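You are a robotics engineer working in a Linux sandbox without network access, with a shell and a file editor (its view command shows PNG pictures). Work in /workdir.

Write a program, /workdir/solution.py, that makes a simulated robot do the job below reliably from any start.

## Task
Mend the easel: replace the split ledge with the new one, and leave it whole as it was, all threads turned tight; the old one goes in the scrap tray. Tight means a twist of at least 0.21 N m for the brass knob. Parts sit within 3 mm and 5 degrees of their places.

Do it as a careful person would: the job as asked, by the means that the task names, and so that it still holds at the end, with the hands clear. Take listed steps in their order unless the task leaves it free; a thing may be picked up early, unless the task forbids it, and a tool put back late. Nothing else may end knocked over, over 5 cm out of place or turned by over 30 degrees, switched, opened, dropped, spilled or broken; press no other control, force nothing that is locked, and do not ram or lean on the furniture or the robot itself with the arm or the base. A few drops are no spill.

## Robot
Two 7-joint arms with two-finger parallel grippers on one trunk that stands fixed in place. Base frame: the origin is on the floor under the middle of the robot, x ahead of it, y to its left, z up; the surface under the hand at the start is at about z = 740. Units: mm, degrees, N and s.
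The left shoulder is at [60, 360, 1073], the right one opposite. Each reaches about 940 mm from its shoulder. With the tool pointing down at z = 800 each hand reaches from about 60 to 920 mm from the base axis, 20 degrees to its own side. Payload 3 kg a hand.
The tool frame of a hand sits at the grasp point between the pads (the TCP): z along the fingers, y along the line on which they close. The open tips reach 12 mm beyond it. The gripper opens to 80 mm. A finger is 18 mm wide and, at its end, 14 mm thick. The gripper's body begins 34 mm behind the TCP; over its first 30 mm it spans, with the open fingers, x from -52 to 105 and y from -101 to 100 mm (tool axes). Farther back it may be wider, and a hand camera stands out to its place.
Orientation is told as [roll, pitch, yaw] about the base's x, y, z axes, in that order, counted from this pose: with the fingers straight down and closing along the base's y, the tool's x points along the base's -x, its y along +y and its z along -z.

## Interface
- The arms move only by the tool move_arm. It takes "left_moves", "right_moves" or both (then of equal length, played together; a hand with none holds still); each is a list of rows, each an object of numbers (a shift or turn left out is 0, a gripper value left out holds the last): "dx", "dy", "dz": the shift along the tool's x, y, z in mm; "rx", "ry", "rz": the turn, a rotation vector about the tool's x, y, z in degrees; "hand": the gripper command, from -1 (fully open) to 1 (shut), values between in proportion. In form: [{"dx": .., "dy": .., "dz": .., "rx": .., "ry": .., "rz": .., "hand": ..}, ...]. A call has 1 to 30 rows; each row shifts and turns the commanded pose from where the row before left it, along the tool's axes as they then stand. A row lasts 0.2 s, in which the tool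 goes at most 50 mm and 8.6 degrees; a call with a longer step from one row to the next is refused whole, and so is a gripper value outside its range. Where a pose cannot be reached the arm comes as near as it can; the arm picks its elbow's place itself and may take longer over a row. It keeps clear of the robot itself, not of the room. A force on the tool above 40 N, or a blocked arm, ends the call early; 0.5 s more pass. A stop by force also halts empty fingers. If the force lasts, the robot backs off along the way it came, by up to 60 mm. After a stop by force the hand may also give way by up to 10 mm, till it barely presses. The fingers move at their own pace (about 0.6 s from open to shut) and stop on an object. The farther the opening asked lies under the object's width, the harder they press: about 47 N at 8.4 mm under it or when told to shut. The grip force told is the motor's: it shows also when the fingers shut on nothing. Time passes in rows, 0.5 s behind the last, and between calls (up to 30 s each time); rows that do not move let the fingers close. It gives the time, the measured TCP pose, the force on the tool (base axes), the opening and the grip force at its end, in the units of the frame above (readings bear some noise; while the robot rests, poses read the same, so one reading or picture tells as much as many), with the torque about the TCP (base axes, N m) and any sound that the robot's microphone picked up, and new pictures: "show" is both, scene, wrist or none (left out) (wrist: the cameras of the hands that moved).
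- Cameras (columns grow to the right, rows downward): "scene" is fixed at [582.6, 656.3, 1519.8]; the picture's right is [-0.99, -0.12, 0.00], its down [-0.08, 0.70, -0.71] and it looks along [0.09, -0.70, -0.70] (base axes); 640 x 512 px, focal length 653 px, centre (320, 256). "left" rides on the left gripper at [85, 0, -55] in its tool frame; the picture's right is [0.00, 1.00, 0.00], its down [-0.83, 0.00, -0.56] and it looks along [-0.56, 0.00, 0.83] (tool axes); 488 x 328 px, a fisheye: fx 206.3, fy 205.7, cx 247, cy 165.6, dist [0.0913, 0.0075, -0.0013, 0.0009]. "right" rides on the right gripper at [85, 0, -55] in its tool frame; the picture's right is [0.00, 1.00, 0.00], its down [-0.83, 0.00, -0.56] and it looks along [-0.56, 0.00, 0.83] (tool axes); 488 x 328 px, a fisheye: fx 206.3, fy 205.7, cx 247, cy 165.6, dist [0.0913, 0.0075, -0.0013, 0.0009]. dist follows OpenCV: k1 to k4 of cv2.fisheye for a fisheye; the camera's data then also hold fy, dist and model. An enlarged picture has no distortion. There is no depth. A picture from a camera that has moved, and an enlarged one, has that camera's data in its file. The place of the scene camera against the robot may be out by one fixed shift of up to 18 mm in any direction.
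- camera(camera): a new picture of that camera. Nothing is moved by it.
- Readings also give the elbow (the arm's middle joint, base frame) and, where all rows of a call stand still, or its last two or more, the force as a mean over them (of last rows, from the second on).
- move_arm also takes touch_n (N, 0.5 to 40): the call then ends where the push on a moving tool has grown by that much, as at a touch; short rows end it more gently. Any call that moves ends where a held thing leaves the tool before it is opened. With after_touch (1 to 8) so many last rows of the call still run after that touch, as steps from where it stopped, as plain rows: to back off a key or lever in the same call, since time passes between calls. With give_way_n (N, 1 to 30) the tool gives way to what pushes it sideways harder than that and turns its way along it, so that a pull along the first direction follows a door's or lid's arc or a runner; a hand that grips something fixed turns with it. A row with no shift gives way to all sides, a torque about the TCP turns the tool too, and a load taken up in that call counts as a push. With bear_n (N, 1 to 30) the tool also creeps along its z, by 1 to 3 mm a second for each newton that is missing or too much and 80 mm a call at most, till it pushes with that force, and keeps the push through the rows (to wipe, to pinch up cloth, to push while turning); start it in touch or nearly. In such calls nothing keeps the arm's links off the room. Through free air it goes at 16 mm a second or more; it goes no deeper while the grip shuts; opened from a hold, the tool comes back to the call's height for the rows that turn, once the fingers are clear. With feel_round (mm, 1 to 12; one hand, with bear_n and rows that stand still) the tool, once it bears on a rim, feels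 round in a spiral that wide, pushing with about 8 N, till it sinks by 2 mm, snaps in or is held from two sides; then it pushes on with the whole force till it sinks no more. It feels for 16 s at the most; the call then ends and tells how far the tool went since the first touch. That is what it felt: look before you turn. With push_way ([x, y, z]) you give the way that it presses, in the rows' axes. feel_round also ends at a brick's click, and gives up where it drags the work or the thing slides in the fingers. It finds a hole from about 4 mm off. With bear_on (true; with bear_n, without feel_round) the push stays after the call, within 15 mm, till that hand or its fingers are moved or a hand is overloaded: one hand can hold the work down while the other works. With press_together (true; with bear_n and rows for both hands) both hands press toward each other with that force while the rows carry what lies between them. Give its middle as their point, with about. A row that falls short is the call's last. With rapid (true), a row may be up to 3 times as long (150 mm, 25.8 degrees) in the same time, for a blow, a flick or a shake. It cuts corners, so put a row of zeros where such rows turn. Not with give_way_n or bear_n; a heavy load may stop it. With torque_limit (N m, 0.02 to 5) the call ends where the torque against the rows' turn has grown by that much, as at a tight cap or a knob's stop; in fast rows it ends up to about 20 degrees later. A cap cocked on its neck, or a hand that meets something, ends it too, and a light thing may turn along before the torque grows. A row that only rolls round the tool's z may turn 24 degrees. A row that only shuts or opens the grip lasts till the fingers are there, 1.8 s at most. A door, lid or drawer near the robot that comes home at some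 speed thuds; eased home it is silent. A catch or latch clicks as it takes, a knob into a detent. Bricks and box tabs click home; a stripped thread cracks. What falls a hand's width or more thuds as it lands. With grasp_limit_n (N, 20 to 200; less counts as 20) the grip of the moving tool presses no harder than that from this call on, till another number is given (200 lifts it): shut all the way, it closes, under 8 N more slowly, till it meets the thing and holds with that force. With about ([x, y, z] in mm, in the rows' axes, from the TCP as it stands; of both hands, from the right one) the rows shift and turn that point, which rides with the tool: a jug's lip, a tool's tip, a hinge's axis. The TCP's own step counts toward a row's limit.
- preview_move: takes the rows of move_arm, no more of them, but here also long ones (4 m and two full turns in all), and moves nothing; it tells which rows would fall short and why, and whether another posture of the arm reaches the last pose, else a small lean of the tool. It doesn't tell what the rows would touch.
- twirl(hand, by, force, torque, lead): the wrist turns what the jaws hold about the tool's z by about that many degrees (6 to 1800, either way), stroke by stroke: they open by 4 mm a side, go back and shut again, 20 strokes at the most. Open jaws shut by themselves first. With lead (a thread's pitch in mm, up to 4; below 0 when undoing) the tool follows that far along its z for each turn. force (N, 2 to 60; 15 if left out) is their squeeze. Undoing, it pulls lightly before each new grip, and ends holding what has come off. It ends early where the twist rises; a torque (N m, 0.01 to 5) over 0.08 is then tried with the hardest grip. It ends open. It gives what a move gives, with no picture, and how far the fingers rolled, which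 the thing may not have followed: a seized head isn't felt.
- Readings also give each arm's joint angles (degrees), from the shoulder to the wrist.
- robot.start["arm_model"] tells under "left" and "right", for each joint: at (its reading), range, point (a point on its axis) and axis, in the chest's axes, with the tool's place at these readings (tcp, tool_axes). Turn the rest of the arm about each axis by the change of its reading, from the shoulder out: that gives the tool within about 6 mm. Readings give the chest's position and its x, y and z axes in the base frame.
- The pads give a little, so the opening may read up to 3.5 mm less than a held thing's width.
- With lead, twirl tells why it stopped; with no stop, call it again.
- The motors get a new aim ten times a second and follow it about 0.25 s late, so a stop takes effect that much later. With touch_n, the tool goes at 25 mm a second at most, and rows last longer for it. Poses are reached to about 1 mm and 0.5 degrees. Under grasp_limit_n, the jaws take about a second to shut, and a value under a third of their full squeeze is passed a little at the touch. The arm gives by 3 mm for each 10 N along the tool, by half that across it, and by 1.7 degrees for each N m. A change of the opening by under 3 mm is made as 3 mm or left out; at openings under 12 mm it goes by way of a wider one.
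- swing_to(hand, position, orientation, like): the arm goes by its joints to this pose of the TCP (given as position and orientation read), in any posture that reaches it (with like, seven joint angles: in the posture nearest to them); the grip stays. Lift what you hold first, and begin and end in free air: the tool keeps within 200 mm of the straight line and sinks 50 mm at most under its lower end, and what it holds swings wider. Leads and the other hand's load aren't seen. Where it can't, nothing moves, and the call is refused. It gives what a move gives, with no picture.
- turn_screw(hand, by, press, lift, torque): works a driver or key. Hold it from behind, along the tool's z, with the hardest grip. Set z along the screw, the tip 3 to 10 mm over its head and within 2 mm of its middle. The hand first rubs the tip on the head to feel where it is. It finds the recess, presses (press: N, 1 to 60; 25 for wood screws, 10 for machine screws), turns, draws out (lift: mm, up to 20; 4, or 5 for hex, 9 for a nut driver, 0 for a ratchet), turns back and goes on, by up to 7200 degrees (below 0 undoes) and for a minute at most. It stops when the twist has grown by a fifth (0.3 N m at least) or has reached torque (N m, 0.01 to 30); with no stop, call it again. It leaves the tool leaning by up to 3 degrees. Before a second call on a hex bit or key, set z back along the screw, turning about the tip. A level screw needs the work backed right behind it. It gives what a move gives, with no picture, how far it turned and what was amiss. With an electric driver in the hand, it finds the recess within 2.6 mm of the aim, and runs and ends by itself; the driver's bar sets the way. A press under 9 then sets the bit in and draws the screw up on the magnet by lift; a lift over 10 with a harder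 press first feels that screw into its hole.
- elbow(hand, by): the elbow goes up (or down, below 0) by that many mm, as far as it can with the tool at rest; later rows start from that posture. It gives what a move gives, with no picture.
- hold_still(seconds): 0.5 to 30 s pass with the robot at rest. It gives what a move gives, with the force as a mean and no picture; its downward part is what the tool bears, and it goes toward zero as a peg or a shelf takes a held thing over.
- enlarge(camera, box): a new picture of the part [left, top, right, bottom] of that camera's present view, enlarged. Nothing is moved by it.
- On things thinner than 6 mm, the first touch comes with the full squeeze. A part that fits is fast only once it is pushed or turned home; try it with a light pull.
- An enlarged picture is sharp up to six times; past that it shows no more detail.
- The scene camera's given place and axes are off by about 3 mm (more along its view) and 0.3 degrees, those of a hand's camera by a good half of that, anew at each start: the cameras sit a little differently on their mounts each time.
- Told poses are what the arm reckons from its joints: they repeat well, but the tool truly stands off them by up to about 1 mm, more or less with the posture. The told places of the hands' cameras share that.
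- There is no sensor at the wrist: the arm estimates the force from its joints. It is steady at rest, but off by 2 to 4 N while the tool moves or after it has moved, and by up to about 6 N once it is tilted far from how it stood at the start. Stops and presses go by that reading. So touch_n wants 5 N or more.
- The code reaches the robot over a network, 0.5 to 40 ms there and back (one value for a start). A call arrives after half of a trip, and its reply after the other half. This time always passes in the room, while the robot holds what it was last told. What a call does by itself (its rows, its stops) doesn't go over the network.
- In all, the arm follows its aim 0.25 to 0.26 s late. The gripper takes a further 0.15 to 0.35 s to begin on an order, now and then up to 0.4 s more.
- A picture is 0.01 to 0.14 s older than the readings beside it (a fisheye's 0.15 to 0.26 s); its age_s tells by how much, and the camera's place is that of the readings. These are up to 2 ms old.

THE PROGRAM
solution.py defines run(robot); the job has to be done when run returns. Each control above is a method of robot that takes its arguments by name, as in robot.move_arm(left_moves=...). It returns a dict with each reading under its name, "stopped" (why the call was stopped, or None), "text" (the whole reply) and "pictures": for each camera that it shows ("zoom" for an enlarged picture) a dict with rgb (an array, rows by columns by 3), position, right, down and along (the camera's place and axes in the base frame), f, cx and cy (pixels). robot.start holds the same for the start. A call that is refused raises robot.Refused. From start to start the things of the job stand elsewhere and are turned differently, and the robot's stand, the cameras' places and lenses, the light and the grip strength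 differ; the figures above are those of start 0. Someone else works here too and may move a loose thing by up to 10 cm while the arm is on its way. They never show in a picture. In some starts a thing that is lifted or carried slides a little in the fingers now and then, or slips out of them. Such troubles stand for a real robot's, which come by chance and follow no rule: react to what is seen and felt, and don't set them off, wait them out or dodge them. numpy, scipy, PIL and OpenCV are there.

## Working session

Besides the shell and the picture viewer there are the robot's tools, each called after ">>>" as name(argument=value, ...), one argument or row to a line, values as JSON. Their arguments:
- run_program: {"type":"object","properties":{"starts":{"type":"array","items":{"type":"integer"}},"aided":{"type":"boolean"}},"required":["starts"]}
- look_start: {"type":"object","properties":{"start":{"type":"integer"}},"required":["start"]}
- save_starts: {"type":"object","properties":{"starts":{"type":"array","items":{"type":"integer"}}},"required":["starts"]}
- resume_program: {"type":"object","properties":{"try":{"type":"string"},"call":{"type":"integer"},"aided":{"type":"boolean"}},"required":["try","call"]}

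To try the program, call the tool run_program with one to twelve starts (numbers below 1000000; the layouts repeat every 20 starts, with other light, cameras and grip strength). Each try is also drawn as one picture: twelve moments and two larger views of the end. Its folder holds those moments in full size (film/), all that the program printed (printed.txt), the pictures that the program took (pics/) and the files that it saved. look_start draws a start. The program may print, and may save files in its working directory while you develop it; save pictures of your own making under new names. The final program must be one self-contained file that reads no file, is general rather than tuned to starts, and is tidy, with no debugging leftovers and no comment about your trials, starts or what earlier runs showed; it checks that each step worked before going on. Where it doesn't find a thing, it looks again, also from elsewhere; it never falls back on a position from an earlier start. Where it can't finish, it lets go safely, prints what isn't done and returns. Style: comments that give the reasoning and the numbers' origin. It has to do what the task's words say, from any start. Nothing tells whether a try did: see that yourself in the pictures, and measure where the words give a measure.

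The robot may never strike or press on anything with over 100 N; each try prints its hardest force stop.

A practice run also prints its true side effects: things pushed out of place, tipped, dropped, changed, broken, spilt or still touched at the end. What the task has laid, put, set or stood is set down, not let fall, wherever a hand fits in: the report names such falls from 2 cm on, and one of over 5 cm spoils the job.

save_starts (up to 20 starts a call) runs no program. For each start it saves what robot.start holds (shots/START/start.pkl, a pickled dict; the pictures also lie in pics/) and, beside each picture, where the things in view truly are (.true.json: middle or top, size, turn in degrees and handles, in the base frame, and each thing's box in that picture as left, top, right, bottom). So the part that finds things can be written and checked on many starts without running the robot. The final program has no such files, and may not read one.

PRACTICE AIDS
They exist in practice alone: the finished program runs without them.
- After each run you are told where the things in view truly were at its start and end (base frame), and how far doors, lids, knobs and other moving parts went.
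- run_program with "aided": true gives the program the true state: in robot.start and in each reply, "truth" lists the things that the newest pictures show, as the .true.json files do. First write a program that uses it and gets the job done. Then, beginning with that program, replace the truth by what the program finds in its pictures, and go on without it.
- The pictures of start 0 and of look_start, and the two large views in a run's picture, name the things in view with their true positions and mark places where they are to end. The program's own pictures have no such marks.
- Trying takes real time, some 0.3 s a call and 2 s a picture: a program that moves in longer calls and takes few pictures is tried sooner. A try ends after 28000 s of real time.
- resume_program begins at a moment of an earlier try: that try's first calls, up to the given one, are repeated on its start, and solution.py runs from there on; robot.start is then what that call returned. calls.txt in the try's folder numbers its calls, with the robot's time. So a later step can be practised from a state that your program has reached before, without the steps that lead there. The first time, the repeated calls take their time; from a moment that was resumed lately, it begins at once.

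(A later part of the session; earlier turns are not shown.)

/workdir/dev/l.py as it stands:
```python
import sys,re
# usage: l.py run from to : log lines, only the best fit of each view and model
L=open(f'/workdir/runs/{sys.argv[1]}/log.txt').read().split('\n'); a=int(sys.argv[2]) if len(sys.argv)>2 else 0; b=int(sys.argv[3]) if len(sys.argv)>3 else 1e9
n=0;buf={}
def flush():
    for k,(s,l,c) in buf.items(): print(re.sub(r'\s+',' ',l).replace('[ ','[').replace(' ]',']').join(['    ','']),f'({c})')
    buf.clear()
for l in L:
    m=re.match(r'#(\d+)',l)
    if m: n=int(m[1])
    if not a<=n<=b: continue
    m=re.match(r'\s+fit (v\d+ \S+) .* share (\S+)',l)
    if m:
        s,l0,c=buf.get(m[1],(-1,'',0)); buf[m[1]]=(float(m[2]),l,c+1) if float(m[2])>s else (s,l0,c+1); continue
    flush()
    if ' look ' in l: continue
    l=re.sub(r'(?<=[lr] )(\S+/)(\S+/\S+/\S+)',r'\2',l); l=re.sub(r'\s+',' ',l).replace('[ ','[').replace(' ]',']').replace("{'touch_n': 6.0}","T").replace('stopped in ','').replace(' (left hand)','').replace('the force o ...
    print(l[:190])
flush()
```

```bash
cd /workdir; grep -l " 14.53" runs/01[56]*/log.txt | head; f=$(grep -l "in hand.* 14.53" runs/01[56]*/log.txt | head -1); n=$(grep -B40 "in hand.* 14.53" $f | grep -o "^#[0-9]*" | tail -1 | tr -d '#'); echo $f $n; python3 dev/l.py $(basename $(dirname $f)) $((n-10)) $((n+8)); python3 dev/l.py 016_start5 | grep -E "^==.*(take_off|put_on|screw_on|scrap|tighten)|EASEL" | cut -c1-110
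```

```text
runs/016_start14/log.txt
runs/016_start14/log.txt 295
#285 478s l reach_round/feel_to/move T [505.7 41.1 890.6] [0. -0.1 -89.3] F[2.7 1.9 1.] Tz 0.27 w34.2 g0.0 q7 -52 
#286 479s l reach_round/feel_to/move T [505.7 41. 883.4] [0. -0.1 -89.3] F[1.9 2.3 2.2] Tz 0.09 w34.2 g0.1 q7 -52 
     fit v287 CANVAS [504.93 31.71 800.06] [0. 0. 0.62] share 0.98 moved [-0.32 -1.28 0.06] (3)
#288 480s l pick/reach_round/move T [504.5 39.6 883.1] [-0.1 0.4 -89.2] F[2.4 3.5 1.6] Tz 0.07 w34.2 g0.1 q7 -52 
#289 481s l pick/clasp/set_fingers [504.6 39.6 883.1] [-0.1 0.4 -89.2] F[2.4 3.4 1.7] Tz 0.09 w15.7 g34.9 q7 -52 
#290 488s l draw_off/feel_to/move T [504.1 38.9 1032.6] [-0.1 0.4 -89.2] F[3.4 1.4 -1.2] Tz -0.08 w15.1 g34.6 q7 -53 
#291 489s l draw_off/feel_to/move T [504.1 38.9 1032.5] [-0.1 0.4 -89.2] F[3.4 1.4 -1.2] Tz -0.09 w15.1 g35.3 q7 -53 
#292 490s l withdraw/rise/move [504.2 39. 1047.5] [-0.1 0.4 -89.2] F[2.2 0.7 -0.9] Tz 0.05 w15.1 g35.0 q7 -53 
== park left
#293 492s l go/travel/move [364.3 43.9 1047.3] [0. 0.3 -90.1] F[3.8 2.9 0.2] Tz 0.15 w15.1 g35.4 q7 -46 
#294 493s l go/travel/move [364. 43.4 882.4] [-0.1 0.4 -89.6] F[1.3 1.9 0.7] Tz 0.07 w15.1 g35.2 q7 -43 
== see_load left
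     fit v295 CANVAS [365.81 36.69 784.82] [0.37 -0.37 0.57] share 0.99 moved [1.79 1.16 -9.54] (28)
 in hand [0.64 1.23 14.53] [-0.47 -0.03 -0.17]
#296 496s l set_down/feel_to/move T [362.2 41.8 855.4] [-0.5 0.3 -90.2] F[2.6 1.9 1.8] Tz 0.21 w15.1 g35.4 q7 -42 
#297 498s l set_down/feel_to/move T [363.5 40.8 846.1] [-0.4 -0.2 -90.2] F[2. 1.6 2.3] Tz 0.33 w14.8 g35.1 q7 -42 STOP row 7: touch; the commanded pose now li 
#298 499s l set_down/feel_to/move T [363.2 41.6 845.9] [-0.4 -0.2 -90.2] F[0.9 0.8 2.1] Tz 0.28 w14.8 g34.7 q7 -42 STOP row 3: touch; the commanded pose now li 
#299 500s l set_down/let_go/set_fingers [363.2 41.6 845.9] [-0.4 -0.2 -90.2] F[1.2 0.4 1.4] Tz 0.3 w33.9 g0.1 q7 -42 
#300 501s l withdraw/rise/move [362.7 41.8 872.5] [-0.4 -0.2 -90.2] F[3.4 1.8 -0.3] Tz 0.08 w33.9 g0.0 q7 -44 
== scrap split ledge
#301 504s l go/travel/move [424.8 335.4 891.1] [-0.1 0.2 -90.3] F[1.6 0.7 -0.6] Tz 0.19 w33.9 g0.0 q7 -83 
== calibrate right
#302 506s r go/travel/move [422.6 -265. 976.6] [-0.2 -0.1 89.3] F[1.1 1. -0.5] Tz -0.02 w80.0 g0.2 q7 -76 
#303 509s r go/travel/move [524.3 34. 1019.9] [0. -0.1 90.6] F[-0.3 0.3 -2.] Tz -0.1 w80.0 g0.0 q7 -47 
     fit v0 EASEL [470.84 -14.24 749.] [0. 0. -0.2] share 0.51 moved [-0.16 2.76 0.] (5)
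     fit v4 EASEL [469.24 -13.67 749.08] [0. 0. -0.14] share 0.80 moved [-1.6 0.57 0.08] (3)
     fit v6 EASEL [469.15 -13.7 749.01] [0.08 -0.01 -0.18] share 0.82 moved [-0.1 -0.03 -0.07] (3)
     fit v8 EASEL [470.41 -19.08 748.8] [-0.27 -0.18 -0.34] share 0.67 moved [1.32 -0.94 -2.44] (5)
     fit v10 EASEL [473.38 -12.72 749.22] [0.25 0.08 -0.11] share 0.69 moved [0.13 0.95 0.14] (5)
== take_off left knob
     fit v31 EASEL [471.71 -16.51 749.5] [0. 0. -0.03] share 0.74 moved [0.01 -0.65 0.] (1)
== take_off right knob
     fit v142 EASEL [471.93 -14.51 749.5] [0. 0. -0.2] share 0.81 moved [0.22 2. 0.] (1)
== take_off crown bar
     fit v253 EASEL [461.07 -14.63 749.5] [0. 0. 7.93] share 0.28 moved [0.14 -2.12 0.] (3)
     fit v255 EASEL [458.93 -15.72 749.5] [0. 0. 10.98] share 0.82 moved [-1. 0.79 0.] (10)
     fit v257 EASEL [458.71 -15.19 749.5] [0. 0. 10.89] share 0.61 moved [-0.19 0.53 0.] (3)
== take_off canvas holder
     fit v277 EASEL [458.94 -16.21 749.5] [0. 0. 11.05] share 0.55 moved [0.23 -0.02 0.] (3)
== take_off canvas
     fit v298 EASEL [458.45 -15.45 749.5] [0. 0. 11.09] share 0.66 moved [-0.49 0.77 0.] (1)
== scrap split ledge
     fit v322 EASEL [457.93 -16.46 750.32] [0. 0. 10.98] share 0.71 moved [-0.52 -1.01 0.82] (3)
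     fit v324 EASEL [457.95 -16.97 750.59] [-0.11 -0.01 11.04] share 0.69 moved [0.01 -0.51 0.27] (3)
     fit v326 EASEL [460.32 -15.49 751.2] [0. -0.17 10.97] share 0.71 moved [0.81 0.14 2.84] (3)
     fit v328 EASEL [457.64 -14.5 749.85] [-0.07 0.09 11.2] share 0.67 moved [-0.29 1.96 -0.47] (3)
     fit v330 EASEL [458.6 -16.13 749.5] [0. 0. 10.86] share 0.70 moved [-0.24 -0.53 0.] (1)
== put_on new ledge
     fit v366 EASEL [458.98 -15.53 749.5] [0. 0. 10.91] share 0.58 moved [0.38 0.6 0.] (3)
     fit v378 EASEL [458.87 -15.82 749.5] [0. 0. 10.92] share 0.59 moved [-0.02 -0.31 0.] (3)
== put_on canvas
     fit v392 EASEL [459.11 -15.95 749.5] [0. 0. 10.84] share 0.59 moved [0.24 -0.13 0.] (3)
     fit v402 EASEL [459.38 -15.41 749.5] [0. 0. 11.44] share 0.49 moved [-0.08 0.42 0.] (3)
== put_on canvas holder
     fit v415 EASEL [458.86 -15.99 749.5] [0. 0. 10.82] share 0.51 moved [-0.52 -0.57 0.] (3)
     fit v426 EASEL [458.45 -15.89 749.5] [0. 0. 11.01] share 0.63 moved [-0.22 0.07 0.] (3)
== put_on crown bar
     fit v440 EASEL [459.06 -15.75 749.5] [0. 0. 11.19] share 0.48 moved [0.61 0.14 0.] (3)
     fit v450 EASEL [458.81 -15.46 749.5] [0. 0. 11.05] share 0.65 moved [0.24 0.33 0.] (3)
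== screw_on left knob
     fit v464 EASEL [459.1 -15.74 749.5] [0. 0. 11.13] share 0.59 moved [0.29 -0.28 0.] (3)
== tighten left left knob
== tighten left left knob
== tighten left left knob
== tighten left left knob
== screw_on right knob
     fit v678 EASEL [458.79 -16.03 749.5] [0. 0. 10.91] share 0.78 moved [0.2 0.03 0.] (1)
== tighten left right knob
== tighten left right knob
== tighten left right knob
== tighten left right knob
```

```bash
cd /workdir; python3 dev/l.py 016_start5 140 175 | cut -c1-170; for r in 0 2 4 5 7 14; do echo "-- $r"; python3 dev/l.py 016_start$r | grep -A1 -E "unscrew/clasp" | grep -E "take_off/unscrew " | awk 'NR==1||1' | grep -v "dz" | head -0; python3 dev/l.py 016_start$r | grep -E "EASEL" | awk '{print $2,$4,$5,$9}' | tr -d '[]' | awk '{printf "%s:%.0f,%.0f,%.0f ",$1,$2,$3,$4}' ; echo; done
```

```text
#140 241s l go/travel/move [483.9 365. 989.8] [0.1 -0.2 -90.1] F[1.5 -0.3 -0.3] Tz 0.16 w45.9 g0.1 q7 -88 
#141 245s l go/travel/move [470.9 -71.4 1004.3] [-0.1 0. -90.] F[0.1 1.1 -0.4] Tz 0.15 w45.9 g0.0 q7 -41 
     fit v142 EASEL [471.93 -14.51 749.5] [0. 0. -0.2] share 0.81 moved [0.22 2. 0.] (1)
#143 246s l unscrew/reach_round/set_fingers [471.1 -71.2 1004.5] [-0.1 0. -90.] F[0.2 0.7 -0.4] Tz 0.15 w45.9 g0.0 q7 -41 
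#144 246s l go/travel/move [471.5 -68.8 989.5] [-0.1 0. -90.5] F[-0.3 -1.3 1.] Tz 0.22 w45.9 g0.1 q7 -41 
#145 248s l reach_round/feel_to/move T [471.9 -69.9 961.1] [-0.1 0.1 -89.9] F[-0.9 -0.4 0.8] Tz 0.32 w45.9 g0.0 q7 -40 
#146 250s l reach_round/feel_to/move T [471.8 -69.8 951.9] [0.1 -0.1 -90.3] F[-0.1 -1.3 0.1] Tz 0.35 w45.9 g0.0 q7 -40 
     fit v147 KNOB [471.55 -69.78 933.52] [0. 0. -0.2] share 0.86 moved [-0.05 -2.11 -1.91] (3)
#148 251s l unscrew/begin_stroke/set_fingers [471.8 -69.8 952.1] [0.1 -0.1 -90.3] F[0. -1.4 0.1] Tz 0.35 w45.9 g0.0 q7 -40 
#149 253s l unscrew/begin_stroke/roll [471.9 -69.7 952.3] [0.2 0.2 175.] F[0.5 -0.7 -0.3] Tz 0.18 w45.9 g0.1 q7 -132 
     fit v150 KNOB [472.28 -69.97 933.84] [0. 0. -0.3] share 0.96 moved [-2.19 0.26 -2.] (3)
#151 255s l take_off/unscrew/begin_stroke [471.9 -69.7 952.3] [0.2 0.2 175.] F[0.5 -0.7 -0.3] Tz 0.17 w45.9 g0.0 q7 -132 
#152 256s l unscrew/clasp/set_fingers [472.1 -69.2 952.6] [0.1 0.2 175.1] F[0.2 1.7 -1.] Tz 0.17 w26.9 g42.6 q7 -132 
#153 259s l take_off/unscrew [472.2 -69.3 952.8] [0. 0. -137.1] F[0.9 0.5 0.] Tz 0.21 w26.9 g42.7 q7 -86 
#154 260s l take_off/unscrew/set_fingers [472.2 -69.4 952.8] [0. 0. -137.2] F[0.6 0.3 -0.3] Tz 0.16 w27.2 g26.7 q7 -86 
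#155 263s l take_off/unscrew/roll [472.4 -69.3 953.1] [0. -0.1 -4.9] F[-0.2 2.8 -0.3] Tz 0.18 w27.2 g26.7 q7 42 
#156 264s l unscrew/begin_stroke/set_fingers [472.3 -69.3 952.9] [0. -0.1 -4.9] F[-1.3 0.7 -0.2] Tz 0.18 w46.2 g0.0 q7 42 
#157 267s l unscrew/begin_stroke/roll [471.9 -69.8 952.5] [0.1 0.4 177.4] F[-0.3 0.2 -0.4] Tz 0.25 w46.2 g0.1 q7 -130 
     fit v158 KNOB [472.24 -69.95 934.4] [-0. -0. -95.] share 0.96 moved [-2.19 0.17 -1.99] (3)
#159 268s l take_off/unscrew/begin_stroke [471.9 -70.1 953.7] [0.1 0.4 177.4] F[0.5 -0.1 -0.2] Tz 0.2 w46.2 g0.2 q7 -130 
#160 270s l take_off/unscrew/set_fingers [472. -69.2 953.6] [0. 0.4 177.5] F[0.4 0.1 0.3] Tz 0.23 w26.9 g25.0 q7 -130 
#161 273s l take_off/unscrew/roll [472.5 -69.2 954.1] [0. -0.2 -2.1] F[0.7 3.5 2.] Tz 0.16 w26.9 g25.4 q7 45 
#162 274s l unscrew/begin_stroke/set_fingers [472.2 -69.7 953.9] [0. -0.2 -2.3] F[0.8 0.3 0.3] Tz 0.28 w45.9 g0.1 q7 45 
#163 278s l unscrew/begin_stroke/roll [472.1 -69.4 953.8] [0.1 0.3 177.3] F[0.4 1. 0.7] Tz 0.23 w45.9 g0.0 q7 -130 
     fit v164 KNOB [472.63 -69.97 934.73] [-0. -0. -92.6] share 0.93 moved [0.39 -0.02 0.32] (3)
#165 279s l take_off/unscrew/begin_stroke [472. -69.4 953.8] [0.1 0.3 177.3] F[0.4 1.1 0.7] Tz 0.23 w45.9 g0.0 q7 -130 
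#166 280s l take_off/unscrew/set_fingers [472. -69.2 953.8] [0. 0.3 177.3] F[0.6 1.4 1.] Tz 0.22 w26.9 g22.1 q7 -130 
#167 284s l take_off/unscrew/roll [472.6 -69.5 954.3] [0.1 -0.2 -2.5] F[1.6 2.9 3.6] Tz 0.24 w26.9 g21.9 q7 45 
#168 285s l unscrew/begin_stroke/set_fingers [471.8 -70.1 953.7] [0.2 -0.2 -2.5] F[0.6 0. 0.6] Tz 0.21 w45.9 g0.0 q7 45 
#169 288s l unscrew/begin_stroke/roll [472.1 -69.7 953.9] [0.2 0.4 177.4] F[-0.1 1. -0.7] Tz 0.22 w45.9 g0.1 q7 -129 
     fit v170 KNOB [472.45 -70.37 935.29] [-0. -0. -92.7] share 0.95 moved [-0.18 -0.41 0.57] (3)
#171 289s l take_off/unscrew/begin_stroke [472.1 -69.8 953.9] [0.2 0.4 177.4] F[-0.1 1.1 -0.6] Tz 0.21 w45.9 g0.0 q7 -129 
#172 291s l take_off/unscrew/set_fingers [472.1 -69.5 953.7] [0.2 0.4 177.4] F[-0.4 0.8 -0.5] Tz 0.2 w27.2 g26.1 q7 -129 
#173 294s l take_off/unscrew/roll [472.4 -69.5 954.2] [0. -0.1 -2.6] F[-0.9 -0.4 -0.2] Tz 0.2 w27.2 g25.8 q7 45 
#174 295s l unscrew/begin_stroke/set_fingers [472.5 -69.5 954.2] [0. -0.1 -2.6] F[-0.7 -0.2 -0.2] Tz 0.18 w46.2 g0.1 q7 45 
#175 299s l unscrew/begin_stroke/roll [472. -69.5 954.1] [0. 0.4 177.3] F[0.2 0.9 0.9] Tz 0.26 w46.2 g0.1 q7 -129 
-- 0
v0:672,36,-0 v4:672,35,0 v6:672,35,0 v8:673,32,0 v10:673,35,0 v30:673,34,0 v138:673,39,0 v256:673,37,2 v276:674,37,3 v296:674,39,2 v318:669,40,3 v320:670,38,3 v322:672,34,2 v324:673,40,3 v326:672,38,3 v381:673,38,3 v395:673,38,3 v406:673,38,3 v419:674,38,3 v429:674,38,3 v443:673,38,3 v454:673,38,3 v468:673,39,3 v479:673,38,3 v492:674,37,3 v706:673,37,2 
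-- 2
v0:573,37,0 v4:573,35,0 v6:573,35,-0 v8:573,36,-0 v10:571,35,-0 v30:572,35,-0 v132:573,36,-0 v243:574,34,0 v263:574,34,0 v282:574,34,0 v304:574,33,0 v306:574,33,0 v308:573,34,-0 v310:574,33,0 v312:574,33,-0 
-- 4
v0:720,-13,0 v4:720,-16,-0 v6:720,-15,-0 v8:721,-16,-0 v10:719,-14,-0 v30:720,-16,0 v135:719,-12,1 v234:716,-13,-0 v254:716,-13,-0 v274:716,-14,-0 v296:717,-15,-0 v298:717,-15,-0 v300:719,-12,-0 v302:715,-12,-0 v304:716,-12,-0 v355:715,-14,0 v367:715,-14,-0 v380:715,-13,-0 v390:715,-14,-0 v400:716,-14,-0 v413:720,-14,3 v424:716,-15,-1 v435:717,-14,-0 v449:717,-14,-0 v459:716,-17,-0 v473:717,-14,-0 v686:715,-13,-0 
-- 5
v0:471,-14,-0 v4:469,-14,-0 v6:469,-14,-0 v8:470,-19,-0 v10:473,-13,-0 v31:472,-17,-0 v142:472,-15,-0 v253:461,-15,8 v255:459,-16,11 v257:459,-15,11 v277:459,-16,11 v298:458,-15,11 v322:458,-16,11 v324:458,-17,11 v326:460,-15,11 v328:458,-14,11 v330:459,-16,11 v366:459,-16,11 v378:459,-16,11 v392:459,-16,11 v402:459,-15,11 v415:459,-16,11 v426:458,-16,11 v440:459,-16,11 v450:459,-15,11 v464:459,-16,11 v678:459,-16,11 
-- 7
v0:523,36,0 v4:520,35,-0 v6:521,35,-0 v8:522,34,-0 v10:520,36,-0 v30:521,35,-0 v135:521,36,1 v240:520,36,0 v259:520,36,0 v279:520,36,0 v301:521,37,0 v303:521,36,0 v305:519,36,0 v307:522,36,0 v309:521,35,0 v362:519,36,0 v378:518,37,1 v392:519,36,1 v402:520,36,0 v416:521,36,1 v427:520,37,1 v441:518,37,1 v451:519,36,1 v464:520,36,1 v588:520,38,2 
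-- 14
v0:526,34,-1 v4:524,34,0 v6:524,34,-0 v8:526,34,-0 v10:523,36,-0 v31:524,35,0 v141:525,35,-0 v242:524,35,1 v262:525,34,1 v282:525,33,1 v304:523,34,1 v306:522,33,1 v308:523,33,1 v310:523,34,1 v312:523,33,1 v352:524,35,1 v363:525,35,1 v377:525,34,1 v387:525,34,1 v401:525,35,1 v412:525,35,1 v427:525,34,1 v437:524,35,1 v450:524,35,1 v632:526,34,-1 
```

```bash
cd /workdir; python3 dev/l.py 016_start5 205 252 | grep -v "set_fingers" | cut -c1-150
```

```text
#205 350s l unscrew/begin_stroke/roll [471.8 -69.2 956.2] [0.2 0.3 177.8] F[0.6 0. 0.5] Tz 0.29 w46.2 g0.1 q7 -129 
     fit v206 KNOB [472.37 -70.3 938.37] [-0. -0. -92.7] share 0.97 moved [-0.03 0.06 0.44] (3)
#207 352s l take_off/unscrew/begin_stroke [471.9 -69.2 957.8] [0.2 0.3 177.9] F[0.8 -0.4 0.] Tz 0.22 w46.2 g0.1 q7 -129 
#209 356s l take_off/unscrew/roll [472.6 -69.3 958.2] [0. -0.2 -2.2] F[-1.2 0.1 0.5] Tz 0.12 w27.2 g25.3 q7 46 
#211 359s l take_off/unscrew/comes_off [472.6 -69.2 958.2] [0. -0.2 -2.2] F[-0.9 -0.5 -5.1] Tz 0.14 w26.9 g42.2 q7 45 
#212 359s l take_off/unscrew/comes_off [472.6 -69.3 958.2] [0. -0.2 -2.2] F[-1.8 0.5 0.5] Tz 0.13 w26.9 g42.3 q7 45 
#214 364s l unscrew/begin_stroke/roll [472.1 -69. 957.7] [0.3 0.1 177.3] F[0.2 0.2 0.2] Tz 0.17 w45.9 g0.0 q7 -130 
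     fit v215 KNOB [472.32 -70.34 938.61] [-0. -0. -92.2] share 0.97 moved [-0.05 -0.04 0.24] (3)
#216 365s l take_off/unscrew/begin_stroke [472.1 -69.1 957.7] [0.3 0.1 177.4] F[0.2 0.2 0.2] Tz 0.17 w45.9 g0.0 q7 -130 
#218 370s l take_off/unscrew/roll [472.5 -69.2 958.3] [0.1 -0.3 -2.6] F[-0.8 0.4 1.3] Tz 0.27 w27.2 g25.4 q7 45 
#220 372s l take_off/unscrew/comes_off [472.5 -69.2 958.3] [0.1 -0.3 -2.6] F[-0.5 0. -4.4] Tz 0.24 w26.9 g42.1 q7 45 
#221 373s l take_off/unscrew/comes_off [472.5 -69.2 958.3] [0.1 -0.3 -2.6] F[-1.4 1.1 1.1] Tz 0.23 w26.9 g42.1 q7 45 
#223 378s l unscrew/begin_stroke/roll [471.8 -69.9 957.9] [0.1 0.2 177.8] F[0.3 1.5 1.2] Tz 0.22 w45.9 g0.0 q7 -129 
     fit v224 KNOB [472.32 -70.27 939.07] [-0. -0. -92.7] share 0.96 moved [-0.01 0.07 0.46] (3)
#225 379s l take_off/unscrew/begin_stroke [471.8 -70. 958.] [0.1 0.2 177.9] F[0.3 1.5 1.2] Tz 0.21 w45.9 g0.2 q7 -129 
#227 383s l take_off/unscrew/roll [472.8 -69.7 958.4] [0.1 -0.2 -2.4] F[-0.8 0.7 2.9] Tz 0.14 w27.2 g26.0 q7 45 
#229 386s l take_off/unscrew/comes_off [472.2 -69.3 960.2] [0.1 -0.2 -2.4] F[-1.2 0.9 -1.] Tz 0.17 w26.9 g41.5 q7 45 
#230 387s l comes_off/rise/move [471.9 -69. 964.6] [0.1 -0.2 -2.4] F[-0.7 1.5 -1.6] Tz 0.03 w26.9 g42.3 q7 45 
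#231 389s l comes_off/feel_to/move T [472.4 -69.8 958.6] [0.1 -0.2 -2.4] F[-0.2 -1.4 1.2] Tz 0.16 w26.9 g42.0 q7 45 
#233 393s l unscrew/begin_stroke/roll [471.6 -70. 958.3] [0.1 0.3 177.8] F[-0.4 -1. -1.4] Tz 0.29 w45.9 g0.1 q7 -129 
     fit v234 KNOB [471.99 -70.75 939.73] [-0. -0. -92.2] share 0.94 moved [-0.32 -0.48 0.66] (3)
#235 394s l take_off/unscrew/begin_stroke [471.6 -69.9 958.3] [0.1 0.3 177.8] F[-0.4 -1.1 -1.5] Tz 0.29 w45.9 g0.0 q7 -129 
#237 399s l take_off/unscrew/roll [472.4 -68.6 957.9] [-0.1 -0.2 -2.1] F[0.4 2.1 -0.5] Tz 0.04 w27.2 g25.5 q7 45 
#239 401s l take_off/unscrew/comes_off [471.8 -70. 960.9] [-0.1 -0.2 -2.] F[-0.7 1.4 -2.7] Tz 0.12 w26.9 g41.7 q7 45 
#240 403s l comes_off/rise/move [471.9 -69.6 965.] [-0.1 -0.2 -2.1] F[-0.6 2. -1.2] Tz 0.17 w26.9 g40.9 q7 45 
#241 404s l draw_off/feel_to/move T [471.9 -69.7 966.7] [-0.1 -0.2 -2.1] F[-0.6 0.6 -1.7] Tz 0.19 w26.9 g41.1 q7 45 
#242 405s l withdraw/rise/move [471.8 -69.6 982.4] [-0.1 -0.2 -2.1] F[0.4 1.5 -0.5] Tz 0.13 w26.9 g41.2 q7 45 
== park left
#243 409s l go/travel/move [402.7 364. 982.2] [0.2 0.3 -90.2] F[-0.9 -1.4 -0.6] Tz 0.2 w26.9 g41.3 q7 -77 
#244 411s l go/travel/move [403.3 364.3 817.7] [0. 0.4 -90.2] F[-0.6 0.2 -0.2] Tz 0.07 w26.9 g41.8 q7 -96 
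== see_load left
     fit v245 KNOB [402.85 365.79 799.11] [0.1 0.1 -0.2] share 0.94 moved [-0.42 1.03 -0.03] (1)
 in hand [1.46 -0.42 -0.4] [0.1 -0.3 0.]
#246 413s l set_down/feel_to/move T [403.5 362.3 776.5] [0. 0.3 -90.2] F[0.2 1.6 -1.8] Tz 0.13 w26.9 g41.1 q7 -116 
#247 415s l set_down/feel_to/move T [403.8 362.2 767.8] [0. 0.3 -90.2] F[-0.2 0.6 1.6] Tz 0.2 w26.9 g41.4 q7 -118 STOP row 6: touch; the commanded pos
#248 416s l set_down/feel_to/move T [403.6 362.1 767.8] [0. 0.3 -90.2] F[-1.4 0.6 3.1] Tz 0.2 w26.9 g41.6 q7 -118 STOP row 2: touch; the commanded pos
#250 419s l withdraw/rise/move [404. 363. 811.1] [0. 0.3 -90.2] F[0.4 1.2 -0.4] Tz -0.02 w45.6 g0.1 q7 -101 
== take_off crown bar
#251 421s l go/travel/move [403.2 363.6 976.1] [0. 0.3 -90.1] F[-0.2 0.3 0.1] Tz 0.19 w45.6 g0.0 q7 -74 
#252 424s l go/travel/move [471.5 -15.9 1004.9] [0. -0.1 -90.1] F[0.4 2. 1.3] Tz 0.08 w45.6 g0.1 q7 -49 
```

```bash
cd /workdir/dev; RAW=1 K=0.6 python3 f.py 5 016_start5 150 158 164 170 $(grep "fit.*KNOB" ../runs/016_start5/log.txt | awk '{print $2}' | uniq | tr -d v | awk '$1>205 && $1<245' | tr '\n' ' ')
```

```text
(586, 1465, 3)
```

View /workdir/dev/m.png

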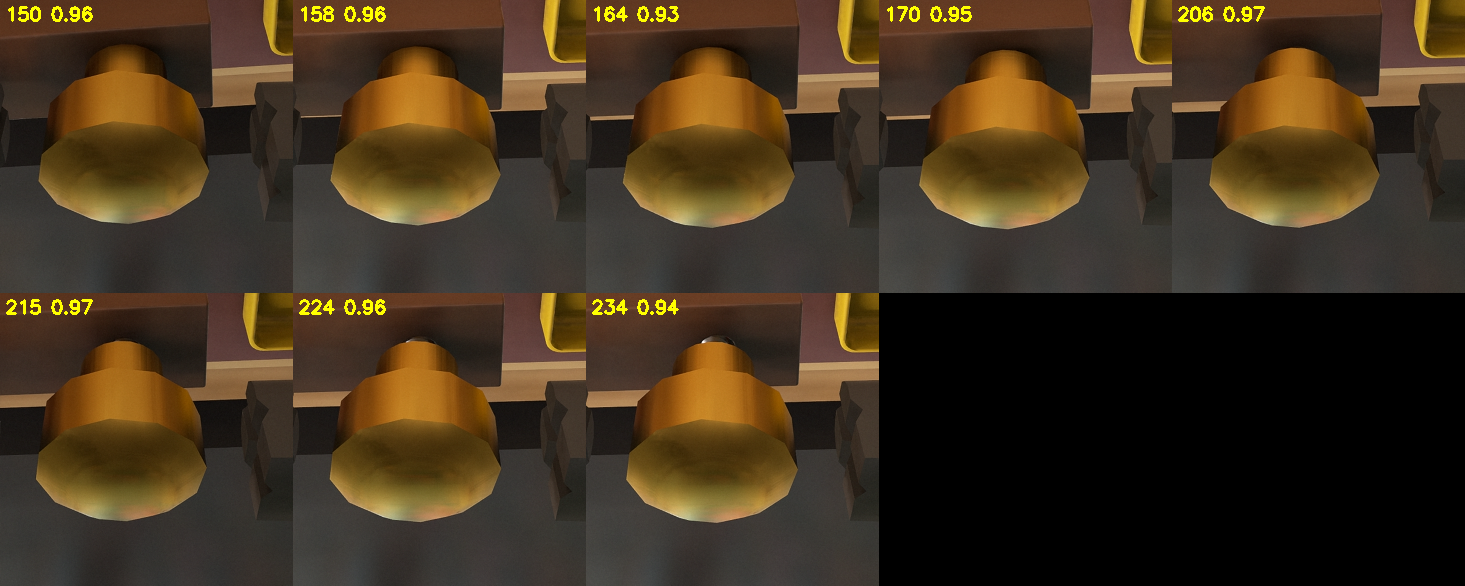

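```bash
cd /workdir; for r in 0 4 5 7 14; do echo "-- $r"; grep "^   twist" runs/016_start$r/log.txt | sed 's/  */ /g; s/0\.\([0-9]\)/.\1/g' ; done; for r in 0 2 4 5 7 14; do echo "-- $r"; python3 dev/l.py 016_start$r | grep -E "comes_off|unscrew/clasp|take_off/unscrew/begin_stroke " | awk '{k=$4; sub(/.*\//,"",k); i=($5=="T")?1:0; z=$(7+i); f=$(13+i); gsub(/\]/,"",z); gsub(/\]/,"",f); if(k=="begin_stroke"){idle=f} else if (k=="set_fingers"){z0=z; n=0} else {n++; if (k=="move" || z-z0>0.5) printf "%s dz%.1f F%.1f(idle %.1f); ", $1, z-z0, f, idle; else if (n==1) printf "[%.1f %.1f] ", z-z0, f}}'; echo; done
```

```text
-- 0
 twist [ .12 .03 -.02 .04 -.01 -.07 -.01 .05 -.02 -.15 -.14 -.17 -.04 -.01 .02 .03 .05 .12 .04 .01 -.04 -.14 -.1 -.04]
 twist [-.06 -.02 -.21 -.18 -.16 -.08 -.19 -.15 -.12 -.14 -.12 -.2 -.09 -.08 -.14 -.12 .02 -.02 -.01 -.06 -.04 .17 .05 .06]
 twist [-.03 .07 .03 .02 0. -.03 -.02 .01 -.11 -.09 -.1 -.19 -.24 -.18 -.2 -.2 -.24 -.28 -.23 -.14 -.16 -.11 .08 .18]
 twist [.31 .28 .07 .31 .41 .33 .46 .43 .2 .26 .13 .35]
 twist [-.11 -.11 .08 .05 .04 .04 .07 .1 .26 .23 .02 -.07 -.05 -.04 -.02 -0. -.01 -.07 .04 .01 .11 .03 .03 -.07]
 twist [ 0. .03 .14 .02 .06 -.03 -.01 .03 -.09 .02 .09 -.07 -.13 .04 .03 .14 .11 .11 -.01 .05 .14 .26 .35 .28]
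 twist [.4 .27 .46 .41 .28 .48 .35 .45 .48 .35 .47 .46]
-- 4
 twist [-.14 .01 .14 .01 -.07 .01 -.14 .14 .08 -.08 .11 -.1 -.05 .02 -.02 .05 -.11 -0. -.03 -.02 .03 .03 .02 .01]
 twist [-.11 -.15 -.02 .05 .16 .01 -.2 -.16 .06 0. .08 -.05 -.01 -.13 -.08 -.16 .09 -.11 -.19 -.13 -.12 .12 .04 -.18]
 twist [-.04 .07 .05 .07 .09 .05 .09 .09 .09 .13 .14 .01 -.03 .04 -.05 -.07 .06 -.03 -.02 .12 .04 .09 .61 .25]
 twist [.34 .35 .26 .35 .24 .4 .14 .26 .28 .32 .38 .1 ]
 twist [-.12 -.05 -.06 0. .08 .24 .08 -.05 .08 .03 -.06 -.06 .26 -.14 -.04 .16 .14 .19 .17 .3 .24 .46 .34]
-- 5
 twist [ .1 .01 .04 .02 -.09 .06 -.03 -.03 -.08 .06 -.06 -.04 -.15 .02 -.01 .1 -.04 .02 -.06 -.07 .04 -.01 .03 -.04]
 twist [ .14 .15 -0. .05 .1 -.03 .12 .01 .02 .07 .1 .1 -.03 .13 .12 .11 .1 .07 .17 .06 .14 -.05 .03 .08]
 twist [ .03 -.01 .02 .01 -.1 .05 .07 -.02 .02 .01 -.03 -.07 -.08 .04 0. .1 .03 -.04 -.02 .01 .05 .11 .23 .2 ]
 twist [.37 .3 .25 .26 .35 .18 .33 .24 .28 .5 .42 .31]
 twist [ .07 -.09 .02 .07 -.01 -.01 -.07 -.08 -.07 -.02 .07 .04 0. -.03 .05 -.05 .01 -.04 -.11 .01 -.04 .06 -.07 -.05]
 twist [-.05 -.07 -.01 .02 .03 .11 .06 -.02 .1 -.01 -.01 -.07 .08 -.07 .02 -.03 .09 -.1 -.02 -.09 -.07 -.11 .01 -.08]
 twist [-.03 0. -.01 -.21 .01 .04 -.02 -.07 -.09 -.05 -.07 .15 .06 .07 -.05 .02 .11 -.09 -.09 -.05 .01 .04 .15 .28]
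 twist [.32 .17 .24 .29 .16 .13 .26 .3 .47 .42 .3 .27]
-- 7
 twist [-.02 .08 .11 .06 .15 .05 .15 -.06 -.02 .12 -0. .07 -.01 .04 .09 .06 .06 .08 .32 .53 .31 .55]
 twist [.3 .48 .39 .42 .42 .37 .43 .35 .37 .55 .33 .3 ]
-- 14
 twist [ 0. .08 -.04 -.05 -.01 .05 -.05 -.05 -.19 0. .02 -.04 -.06 -.03 -.12 -.02 .03 .02 -.1 -.11 -.07 .04 -.02 .05]
 twist [ .11 .05 .07 -.03 .09 .06 -.09 .05 -.01 -.01 -.11 0. .01 .14 0. -.1 -.02 -.03 .02 .14 .12 .31 .38 .25]
 twist [.14 .35 .27 .34 .27 .4 .24 .34 .37 .24 .2 .1 ]
 twist [-.05 .05 .05 -.1 -.02 -.08 -.04 .05 .01 .11 .09 .03 -.03 .09 -.11 .09 .03 -.04 -0. .17 .03 -.05 .14 -.04]
 twist [-.06 -.08 -.13 .03 -.02 -.11 -.06 -.08 -.07 .04 -.17 -.03 .01 -0. -.09 -.02 -.04 -.05 -.02 .14 .26 .2 .35 .02]
 twist [.25 .35 .25 .19 .32 .21 .43 .25 .32 .43 .21 .25]
-- 0
#106 dz0.9 F-6.1(idle -0.3); [0.5 -6.1] #124 dz2.7 F-1.3(idle -0.6); #125 dz6.5 F-2.3(idle -0.6); [0.0 -6.6] #223 dz1.1 F-0.3(idle -2.1); #232 dz3.1 F-1.8(idle 0.5); #233 dz6.2 F-2.9(idle 0.5); #234 dz0.1 F-0.4(idle 0.5); #242 dz2.0 F-1.0(idle 0.0); #243 dz5.9 F-0.3(idle 0.0); 
-- 2
[0.0 -5.5] [0.1 -5.9] #118 dz2.0 F-2.6(idle -0.3); #119 dz5.8 F-0.8(idle -0.3); [0.5 -3.2] #211 dz0.6 F-1.7(idle 0.5); [0.4 -2.5] #229 dz1.7 F-1.9(idle 0.0); #230 dz5.6 F-1.3(idle 0.0); 
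-- 4
[0.3 -4.0] #103 dz0.6 F-5.8(idle -0.9); [0.1 -3.9] #121 dz3.1 F-0.8(idle 0.2); #122 dz6.4 F0.0(idle 0.2); [0.0 -2.9] #220 dz1.8 F-0.9(idle -0.2); #221 dz5.5 F-1.0(idle -0.2); 
-- 5
#101 dz0.7 F-5.0(idle -0.9); #110 dz0.8 F-6.8(idle -0.3); #119 dz0.6 F-6.1(idle -0.3); #128 dz3.0 F0.1(idle 0.6); #129 dz6.4 F-0.5(idle 0.6); [0.0 -5.1] [0.0 -4.4] #229 dz1.8 F-1.0(idle 1.2); #230 dz6.2 F-1.6(idle 1.2); #231 dz0.2 F1.2(idle 1.2); #239 dz3.0 F-2.7(idle -1.5); #240 dz7.1 F-1.2(idle -1.5); 
-- 7
#94 dz0.7 F-3.6(idle -1.0); #103 dz0.8 F-6.1(idle -1.1); [0.2 -4.4] #121 dz1.3 F-0.2(idle 0.7); #122 dz5.6 F0.4(idle 0.7); [0.0 -2.3] [0.2 0.0] #217 dz0.7 F-3.3(idle 0.4); #226 dz1.3 F0.0(idle -1.7); #227 dz5.5 F-0.8(idle -1.7); 
-- 14
[0.5 -5.5] #109 dz0.7 F-2.2(idle 1.2); #118 dz1.1 F1.0(idle 0.8); #127 dz1.5 F0.8(idle -0.1); #128 dz6.5 F-1.4(idle -0.1); [0.2 -5.8] [0.0 -4.7] #228 dz1.8 F1.8(idle 0.2); #229 dz5.9 F0.5(idle 0.2); 
```

```bash
cd /workdir && ls && wc -l src/*.py && cat dev/build.sh && cat src/10_geometry.py src/20_parts.py
```

```text
__pycache__
dev
pics
runs
shots
solution.py
src
start0
  170 src/10_geometry.py
   55 src/20_parts.py
  220 src/30_vision.py
  178 src/40_arm.py
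  685 src/50_job.py
 1308 total
#!/bin/bash
cd /workdir
if [ "$1" = final ]; then cat src/*.py > solution.py; else cat src/*.py dev/tail.py $2 > solution.py; fi
python3 -m py_compile solution.py && wc -l solution.py
from contextlib import suppress
from functools import lru_cache

import cv2
import numpy as np
from scipy.spatial.transform import Rotation

# ---------------------------------------------------------------------------
# Poses are 4x4 matrices in mm; angles are in degrees.
# ---------------------------------------------------------------------------


def pose(at=(0, 0, 0), yaw=0.0, turn=None):
    T = np.eye(4)
    T[:3, :3] = Rotation.from_rotvec([0, 0, yaw] if turn is None else turn, degrees=True).as_matrix()
    T[:3, 3] = at
    return T


def inv(T):
    out = np.eye(4)
    out[:3, :3] = T[:3, :3].T
    out[:3, 3] = -T[:3, :3].T @ T[:3, 3]
    return out


def apply(T, points):
    return np.asarray(points, float) @ T[:3, :3].T + T[:3, 3]


def turn_of(T):
    return Rotation.from_matrix(T[:3, :3]).as_rotvec(degrees=True)


def yaw_of(T):
    """Heading of a part, from its long (y) axis."""
    return np.degrees(np.arctan2(-T[0, 1], T[1, 1]))


def tilt_of(T):
    return np.degrees(np.arccos(np.clip(T[2, 2], -1, 1)))


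def wrap(angle):
    return (angle + 180) % 360 - 180


def shifted(T, by):
    return pose(by) @ T


def norm(v):
    return np.linalg.norm(v, axis=-1)


class Shape:
    """A solid of boxes (x0, x1, y0, y1, z0, z1) and upright posts (x, y, r, z0, z1).

    Holes are given like posts and only add their rims to the outline.
    """

    def __init__(self, boxes=(), posts=(), holes=(), spacing=2.0):
        self.boxes = np.array(boxes, float).reshape(-1, 3, 2)
        self.posts = np.array(posts, float).reshape(-1, 5)
        self.spacing = spacing
        points, tangents = [], []
        for box in self.boxes:
            for axis in range(3):
                a, b = [k for k in range(3) if k != axis]
                for i in range(2):
                    for j in range(2):
                        run = self._spread(*box[axis])
                        P = np.zeros((len(run), 3))
                        P[:, axis], P[:, a], P[:, b] = run, box[a, i], box[b, j]
                        # A crease has solid in one or three of the four quarters round it.
                        solid = sum(self.contains(P + 0.05 * (s * np.eye(3)[a] + t * np.eye(3)[b]))
                                    for s in (-1, 1) for t in (-1, 1))
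                        P = P[solid % 2 == 1]
                        points.append(P)
                        tangents.append(np.tile(np.eye(3)[axis], (len(P), 1)))
        for x, y, r, z0, z1 in [*self.posts, *holes]:
            angle = self._spread(0, 2 * np.pi * r, 0.75) / r
            c, s = np.cos(angle), np.sin(angle)
            for z in (z0, z1):
                points.append(np.c_[x + r * c, y + r * s, 0 * c + z])
                tangents.append(np.c_[-s, c, 0 * c])
        self.points, self.tangents = np.vstack(points), np.vstack(tangents)
        self.low, self.high = self.points.min(0), self.points.max(0)
        self.middle = (self.low + self.high) / 2
        self.blocks = [*self.boxes, *(np.array([(x - r, x + r), (y - r, y + r), (z0, z1)])
                                      for x, y, r, z0, z1 in self.posts)]

    def _spread(self, start, end, density=1.0):
        n = max(1, int((end - start) / (self.spacing * density)))
        return start + (np.arange(n) + 0.5) * (end - start) / n

    def contains(self, P):
        inside = np.zeros(len(P), bool)
        for box in self.boxes:
            inside |= ((P > box[:, 0]) & (P < box[:, 1])).all(1)
        for x, y, r, z0, z1 in self.posts:
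            inside |= (norm(P[:, :2] - (x, y)) < r) & (P[:, 2] > z0) & (P[:, 2] < z1)
        return inside.astype(int)

    def distance(self, P):
        """Least distance from any of the points to the solid (0 inside)."""
        gaps = [norm(np.maximum(np.maximum(box[:, 0] - P, P - box[:, 1]), 0)).min() for box in self.boxes]
        for x, y, r, z0, z1 in self.posts:
            radial = np.maximum(norm(P[:, :2] - (x, y)) - r, 0)
            gaps.append(np.hypot(radial, np.maximum(np.maximum(z0 - P[:, 2], P[:, 2] - z1), 0)).min())
        return min(gaps)

    def hides(self, P, eye, margin):
        """Which of the points the solid, grown by the margin, hides from the eye."""
        ray = eye - P
        ray = np.where(np.abs(ray) < 1e-9, 1e-9, ray)
        hidden = np.zeros(len(P), bool)
        for box in self.boxes:
            t0, t1 = (box[:, 0] - margin - P) / ray, (box[:, 1] + margin - P) / ray
            hidden |= np.maximum(np.minimum(t0, t1).max(1), 0) < np.minimum(np.maximum(t0, t1).min(1), 1)
        for x, y, r, z0, z1 in self.posts:
            offset = P[:, :2] - (x, y)
            a = (ray[:, :2] ** 2).sum(1)
            b = (offset * ray[:, :2]).sum(1)
            square = b * b - a * ((offset ** 2).sum(1) - (r + margin) ** 2)
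            root = np.sqrt(np.maximum(square, 0))
            t0, t1 = (z0 - margin - P[:, 2]) / ray[:, 2], (z1 + margin - P[:, 2]) / ray[:, 2]
            enter = np.maximum(np.maximum((-b - root) / a, np.minimum(t0, t1)), 0)
            leave = np.minimum(np.minimum((-b + root) / a, np.maximum(t0, t1)), 1)
            hidden |= (square > 0) & (enter < leave)
        return hidden

    def outline(self, eye):
        """The edge points, with their directions, that an eye at this place sees."""
        points, tangents = [self.points], [self.tangents]
        for x, y, r, z0, z1 in self.posts:
            away = eye[:2] - (x, y)
            spread = np.arccos(min(r / max(norm(away), 1e-6), 1.0))
            z = self._spread(z0, z1, 0.75)
            for angle in np.arctan2(away[1], away[0]) + np.array([-spread, spread]):
                points.append(np.c_[0 * z + x + r * np.cos(angle), 0 * z + y + r * np.sin(angle), z])
                tangents.append(np.tile([0.0, 0.0, 1.0], (len(z), 1)))
        points, tangents = np.vstack(points), np.vstack(tangents)
        seen = ~self.hides(points, eye, -0.05)
        return points[seen], tangents[seen]


def gap(bodies, others):
    """Least distance between two lists of (shape, pose), looked at up to 60 mm."""
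    least = 60.0
    for a, A in bodies:
        for b, B in others:
            between = inv(B) @ A
            if norm(apply(between, a.middle) - b.middle) < (norm(a.high - a.low) + norm(b.high - b.low)) / 2 + least:
                least = min(least, b.distance(apply(between, a.points)), a.distance(apply(inv(between), b.points)))
    return least


def rise_to_clear(points, others, margin):
    """How far the points have to rise to pass over the (shape, pose) list by the margin."""
    rise = -np.inf
    for shape, T in others:
        local, up = apply(inv(T), points), np.where(np.abs(T[2, :3]) < 1e-9, 1e-9, T[2, :3])
        for block in shape.blocks:
            t0, t1 = (block[:, 0] - margin - local) / up, (block[:, 1] + margin - local) / up
            enter, leave = np.minimum(t0, t1).max(1), np.maximum(t0, t1).min(1)
            rise = max(rise, leave[enter < leave].max(initial=-np.inf))
    return rise


# ---------------------------------------------------------------------------
# The parts, measured in enlarged pictures. Each has its origin on its
# underside, midway between the rods if it has holes for them; x points to the
# easel's back and y along it.
# ---------------------------------------------------------------------------
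ROD_Y = 55.0
STUD_TOP = 193.0
KNOB_Z = 184.0  # a knob that is screwed home; its thread takes 6 mm higher
BOARD_Z = 749.0  # the 9 mm work board on a table at about 740; felt more exactly later


def both(make):
    return [make(side) for side in (-1, 1)]


def span(side, near, far):
    return sorted((side * near, side * far))


# The foot's edges are rounded, so its outline lies a little inside its 110 x 170 x 16.
FOOT = Shape(boxes=[(-59.7, 49.7, -84.7, 84.7, 0.5, 15.7)] + both(lambda s: (-32, 10, *span(s, 44, 66), 15.7, 36)),
             spacing=3.0)
RODS = Shape(posts=both(lambda s: (0, s * ROD_Y, 6, 36, 170.5)) + both(lambda s: (0, s * ROD_Y, 3, 172, 192.2)))
LEDGE = Shape(boxes=[(-35, 13, -80, 80, 0, 14), (-35, -30, -80, 80, 14, 22), (-9.5, -5, -40, 40, 14, 22)]
              + both(lambda s: (-30, -12.2, *span(s, 62.2, 80), 14, 22)),
              holes=both(lambda s: (0, s * ROD_Y, 6.9, 0, 14)))
CANVAS = Shape(boxes=[(-8, 8, -60, 60, 0, 90)])
HOLDER = Shape(boxes=[(-35, 13, -72, 72, 0, 14), (-35, -30, -45, 45, -7, 0)],
               holes=both(lambda s: (0, s * ROD_Y, 6.9, 0, 14)))
CROWN = Shape(boxes=[(-12, 12, -72, 72, 0, 12)], holes=both(lambda s: (0, s * ROD_Y, 3.75, 0, 12)))
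KNOB = Shape(posts=[(0, 0, 8, 0, 12), (0, 0, 13.8, 12, 22)], spacing=1.2)
TRAY = Shape(boxes=[(-60, 60, -115, 115, 0, 3)] + both(lambda s: (*span(s, 57, 60), -115, 115, 3, 28))
             + both(lambda s: (-57, 57, *span(s, 112, 115), 3, 28)), spacing=4.0)
LEAFLET = Shape(boxes=[(0, 1, -210, 210, 0, 297)], spacing=8.0)  # A3; it leans back by 30 degrees
LITTER = Shape(boxes=[(0, 1200, -800, 800, 0, 28)], spacing=500.0)  # as high as the tray and any lying part


@lru_cache
def hand_shape(opening):
    """The gripper in its tool frame: from the data sheet, and from pictures for the fingers."""
    half = opening / 2
    return Shape(boxes=[(-20, 20, -101, 100, -50, -34), (-32, 32, -101, 100, -100, -50),  # body
                        (-52, -30, -21, 21, -92, -45), (30, 70, -8, 8, -105, -60),  # back box, camera arm
                        (66, 105, -16, 16, -75, -36)]  # camera
                 + both(lambda s: (-9, 9, *span(s, half, half + 15), -10, 12))
                 + both(lambda s: (-11, 11, *span(s, half + 4, half + 28), -34, -10)),
                 posts=[(0, 0, 44, -260, -112)], spacing=6.0)


@lru_cache
def finger_shape(opening):
    """What of the gripper can hide things from its own camera."""
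    return Shape(boxes=np.delete(hand_shape(opening).boxes, [3, 4], axis=0), spacing=50.0)
```

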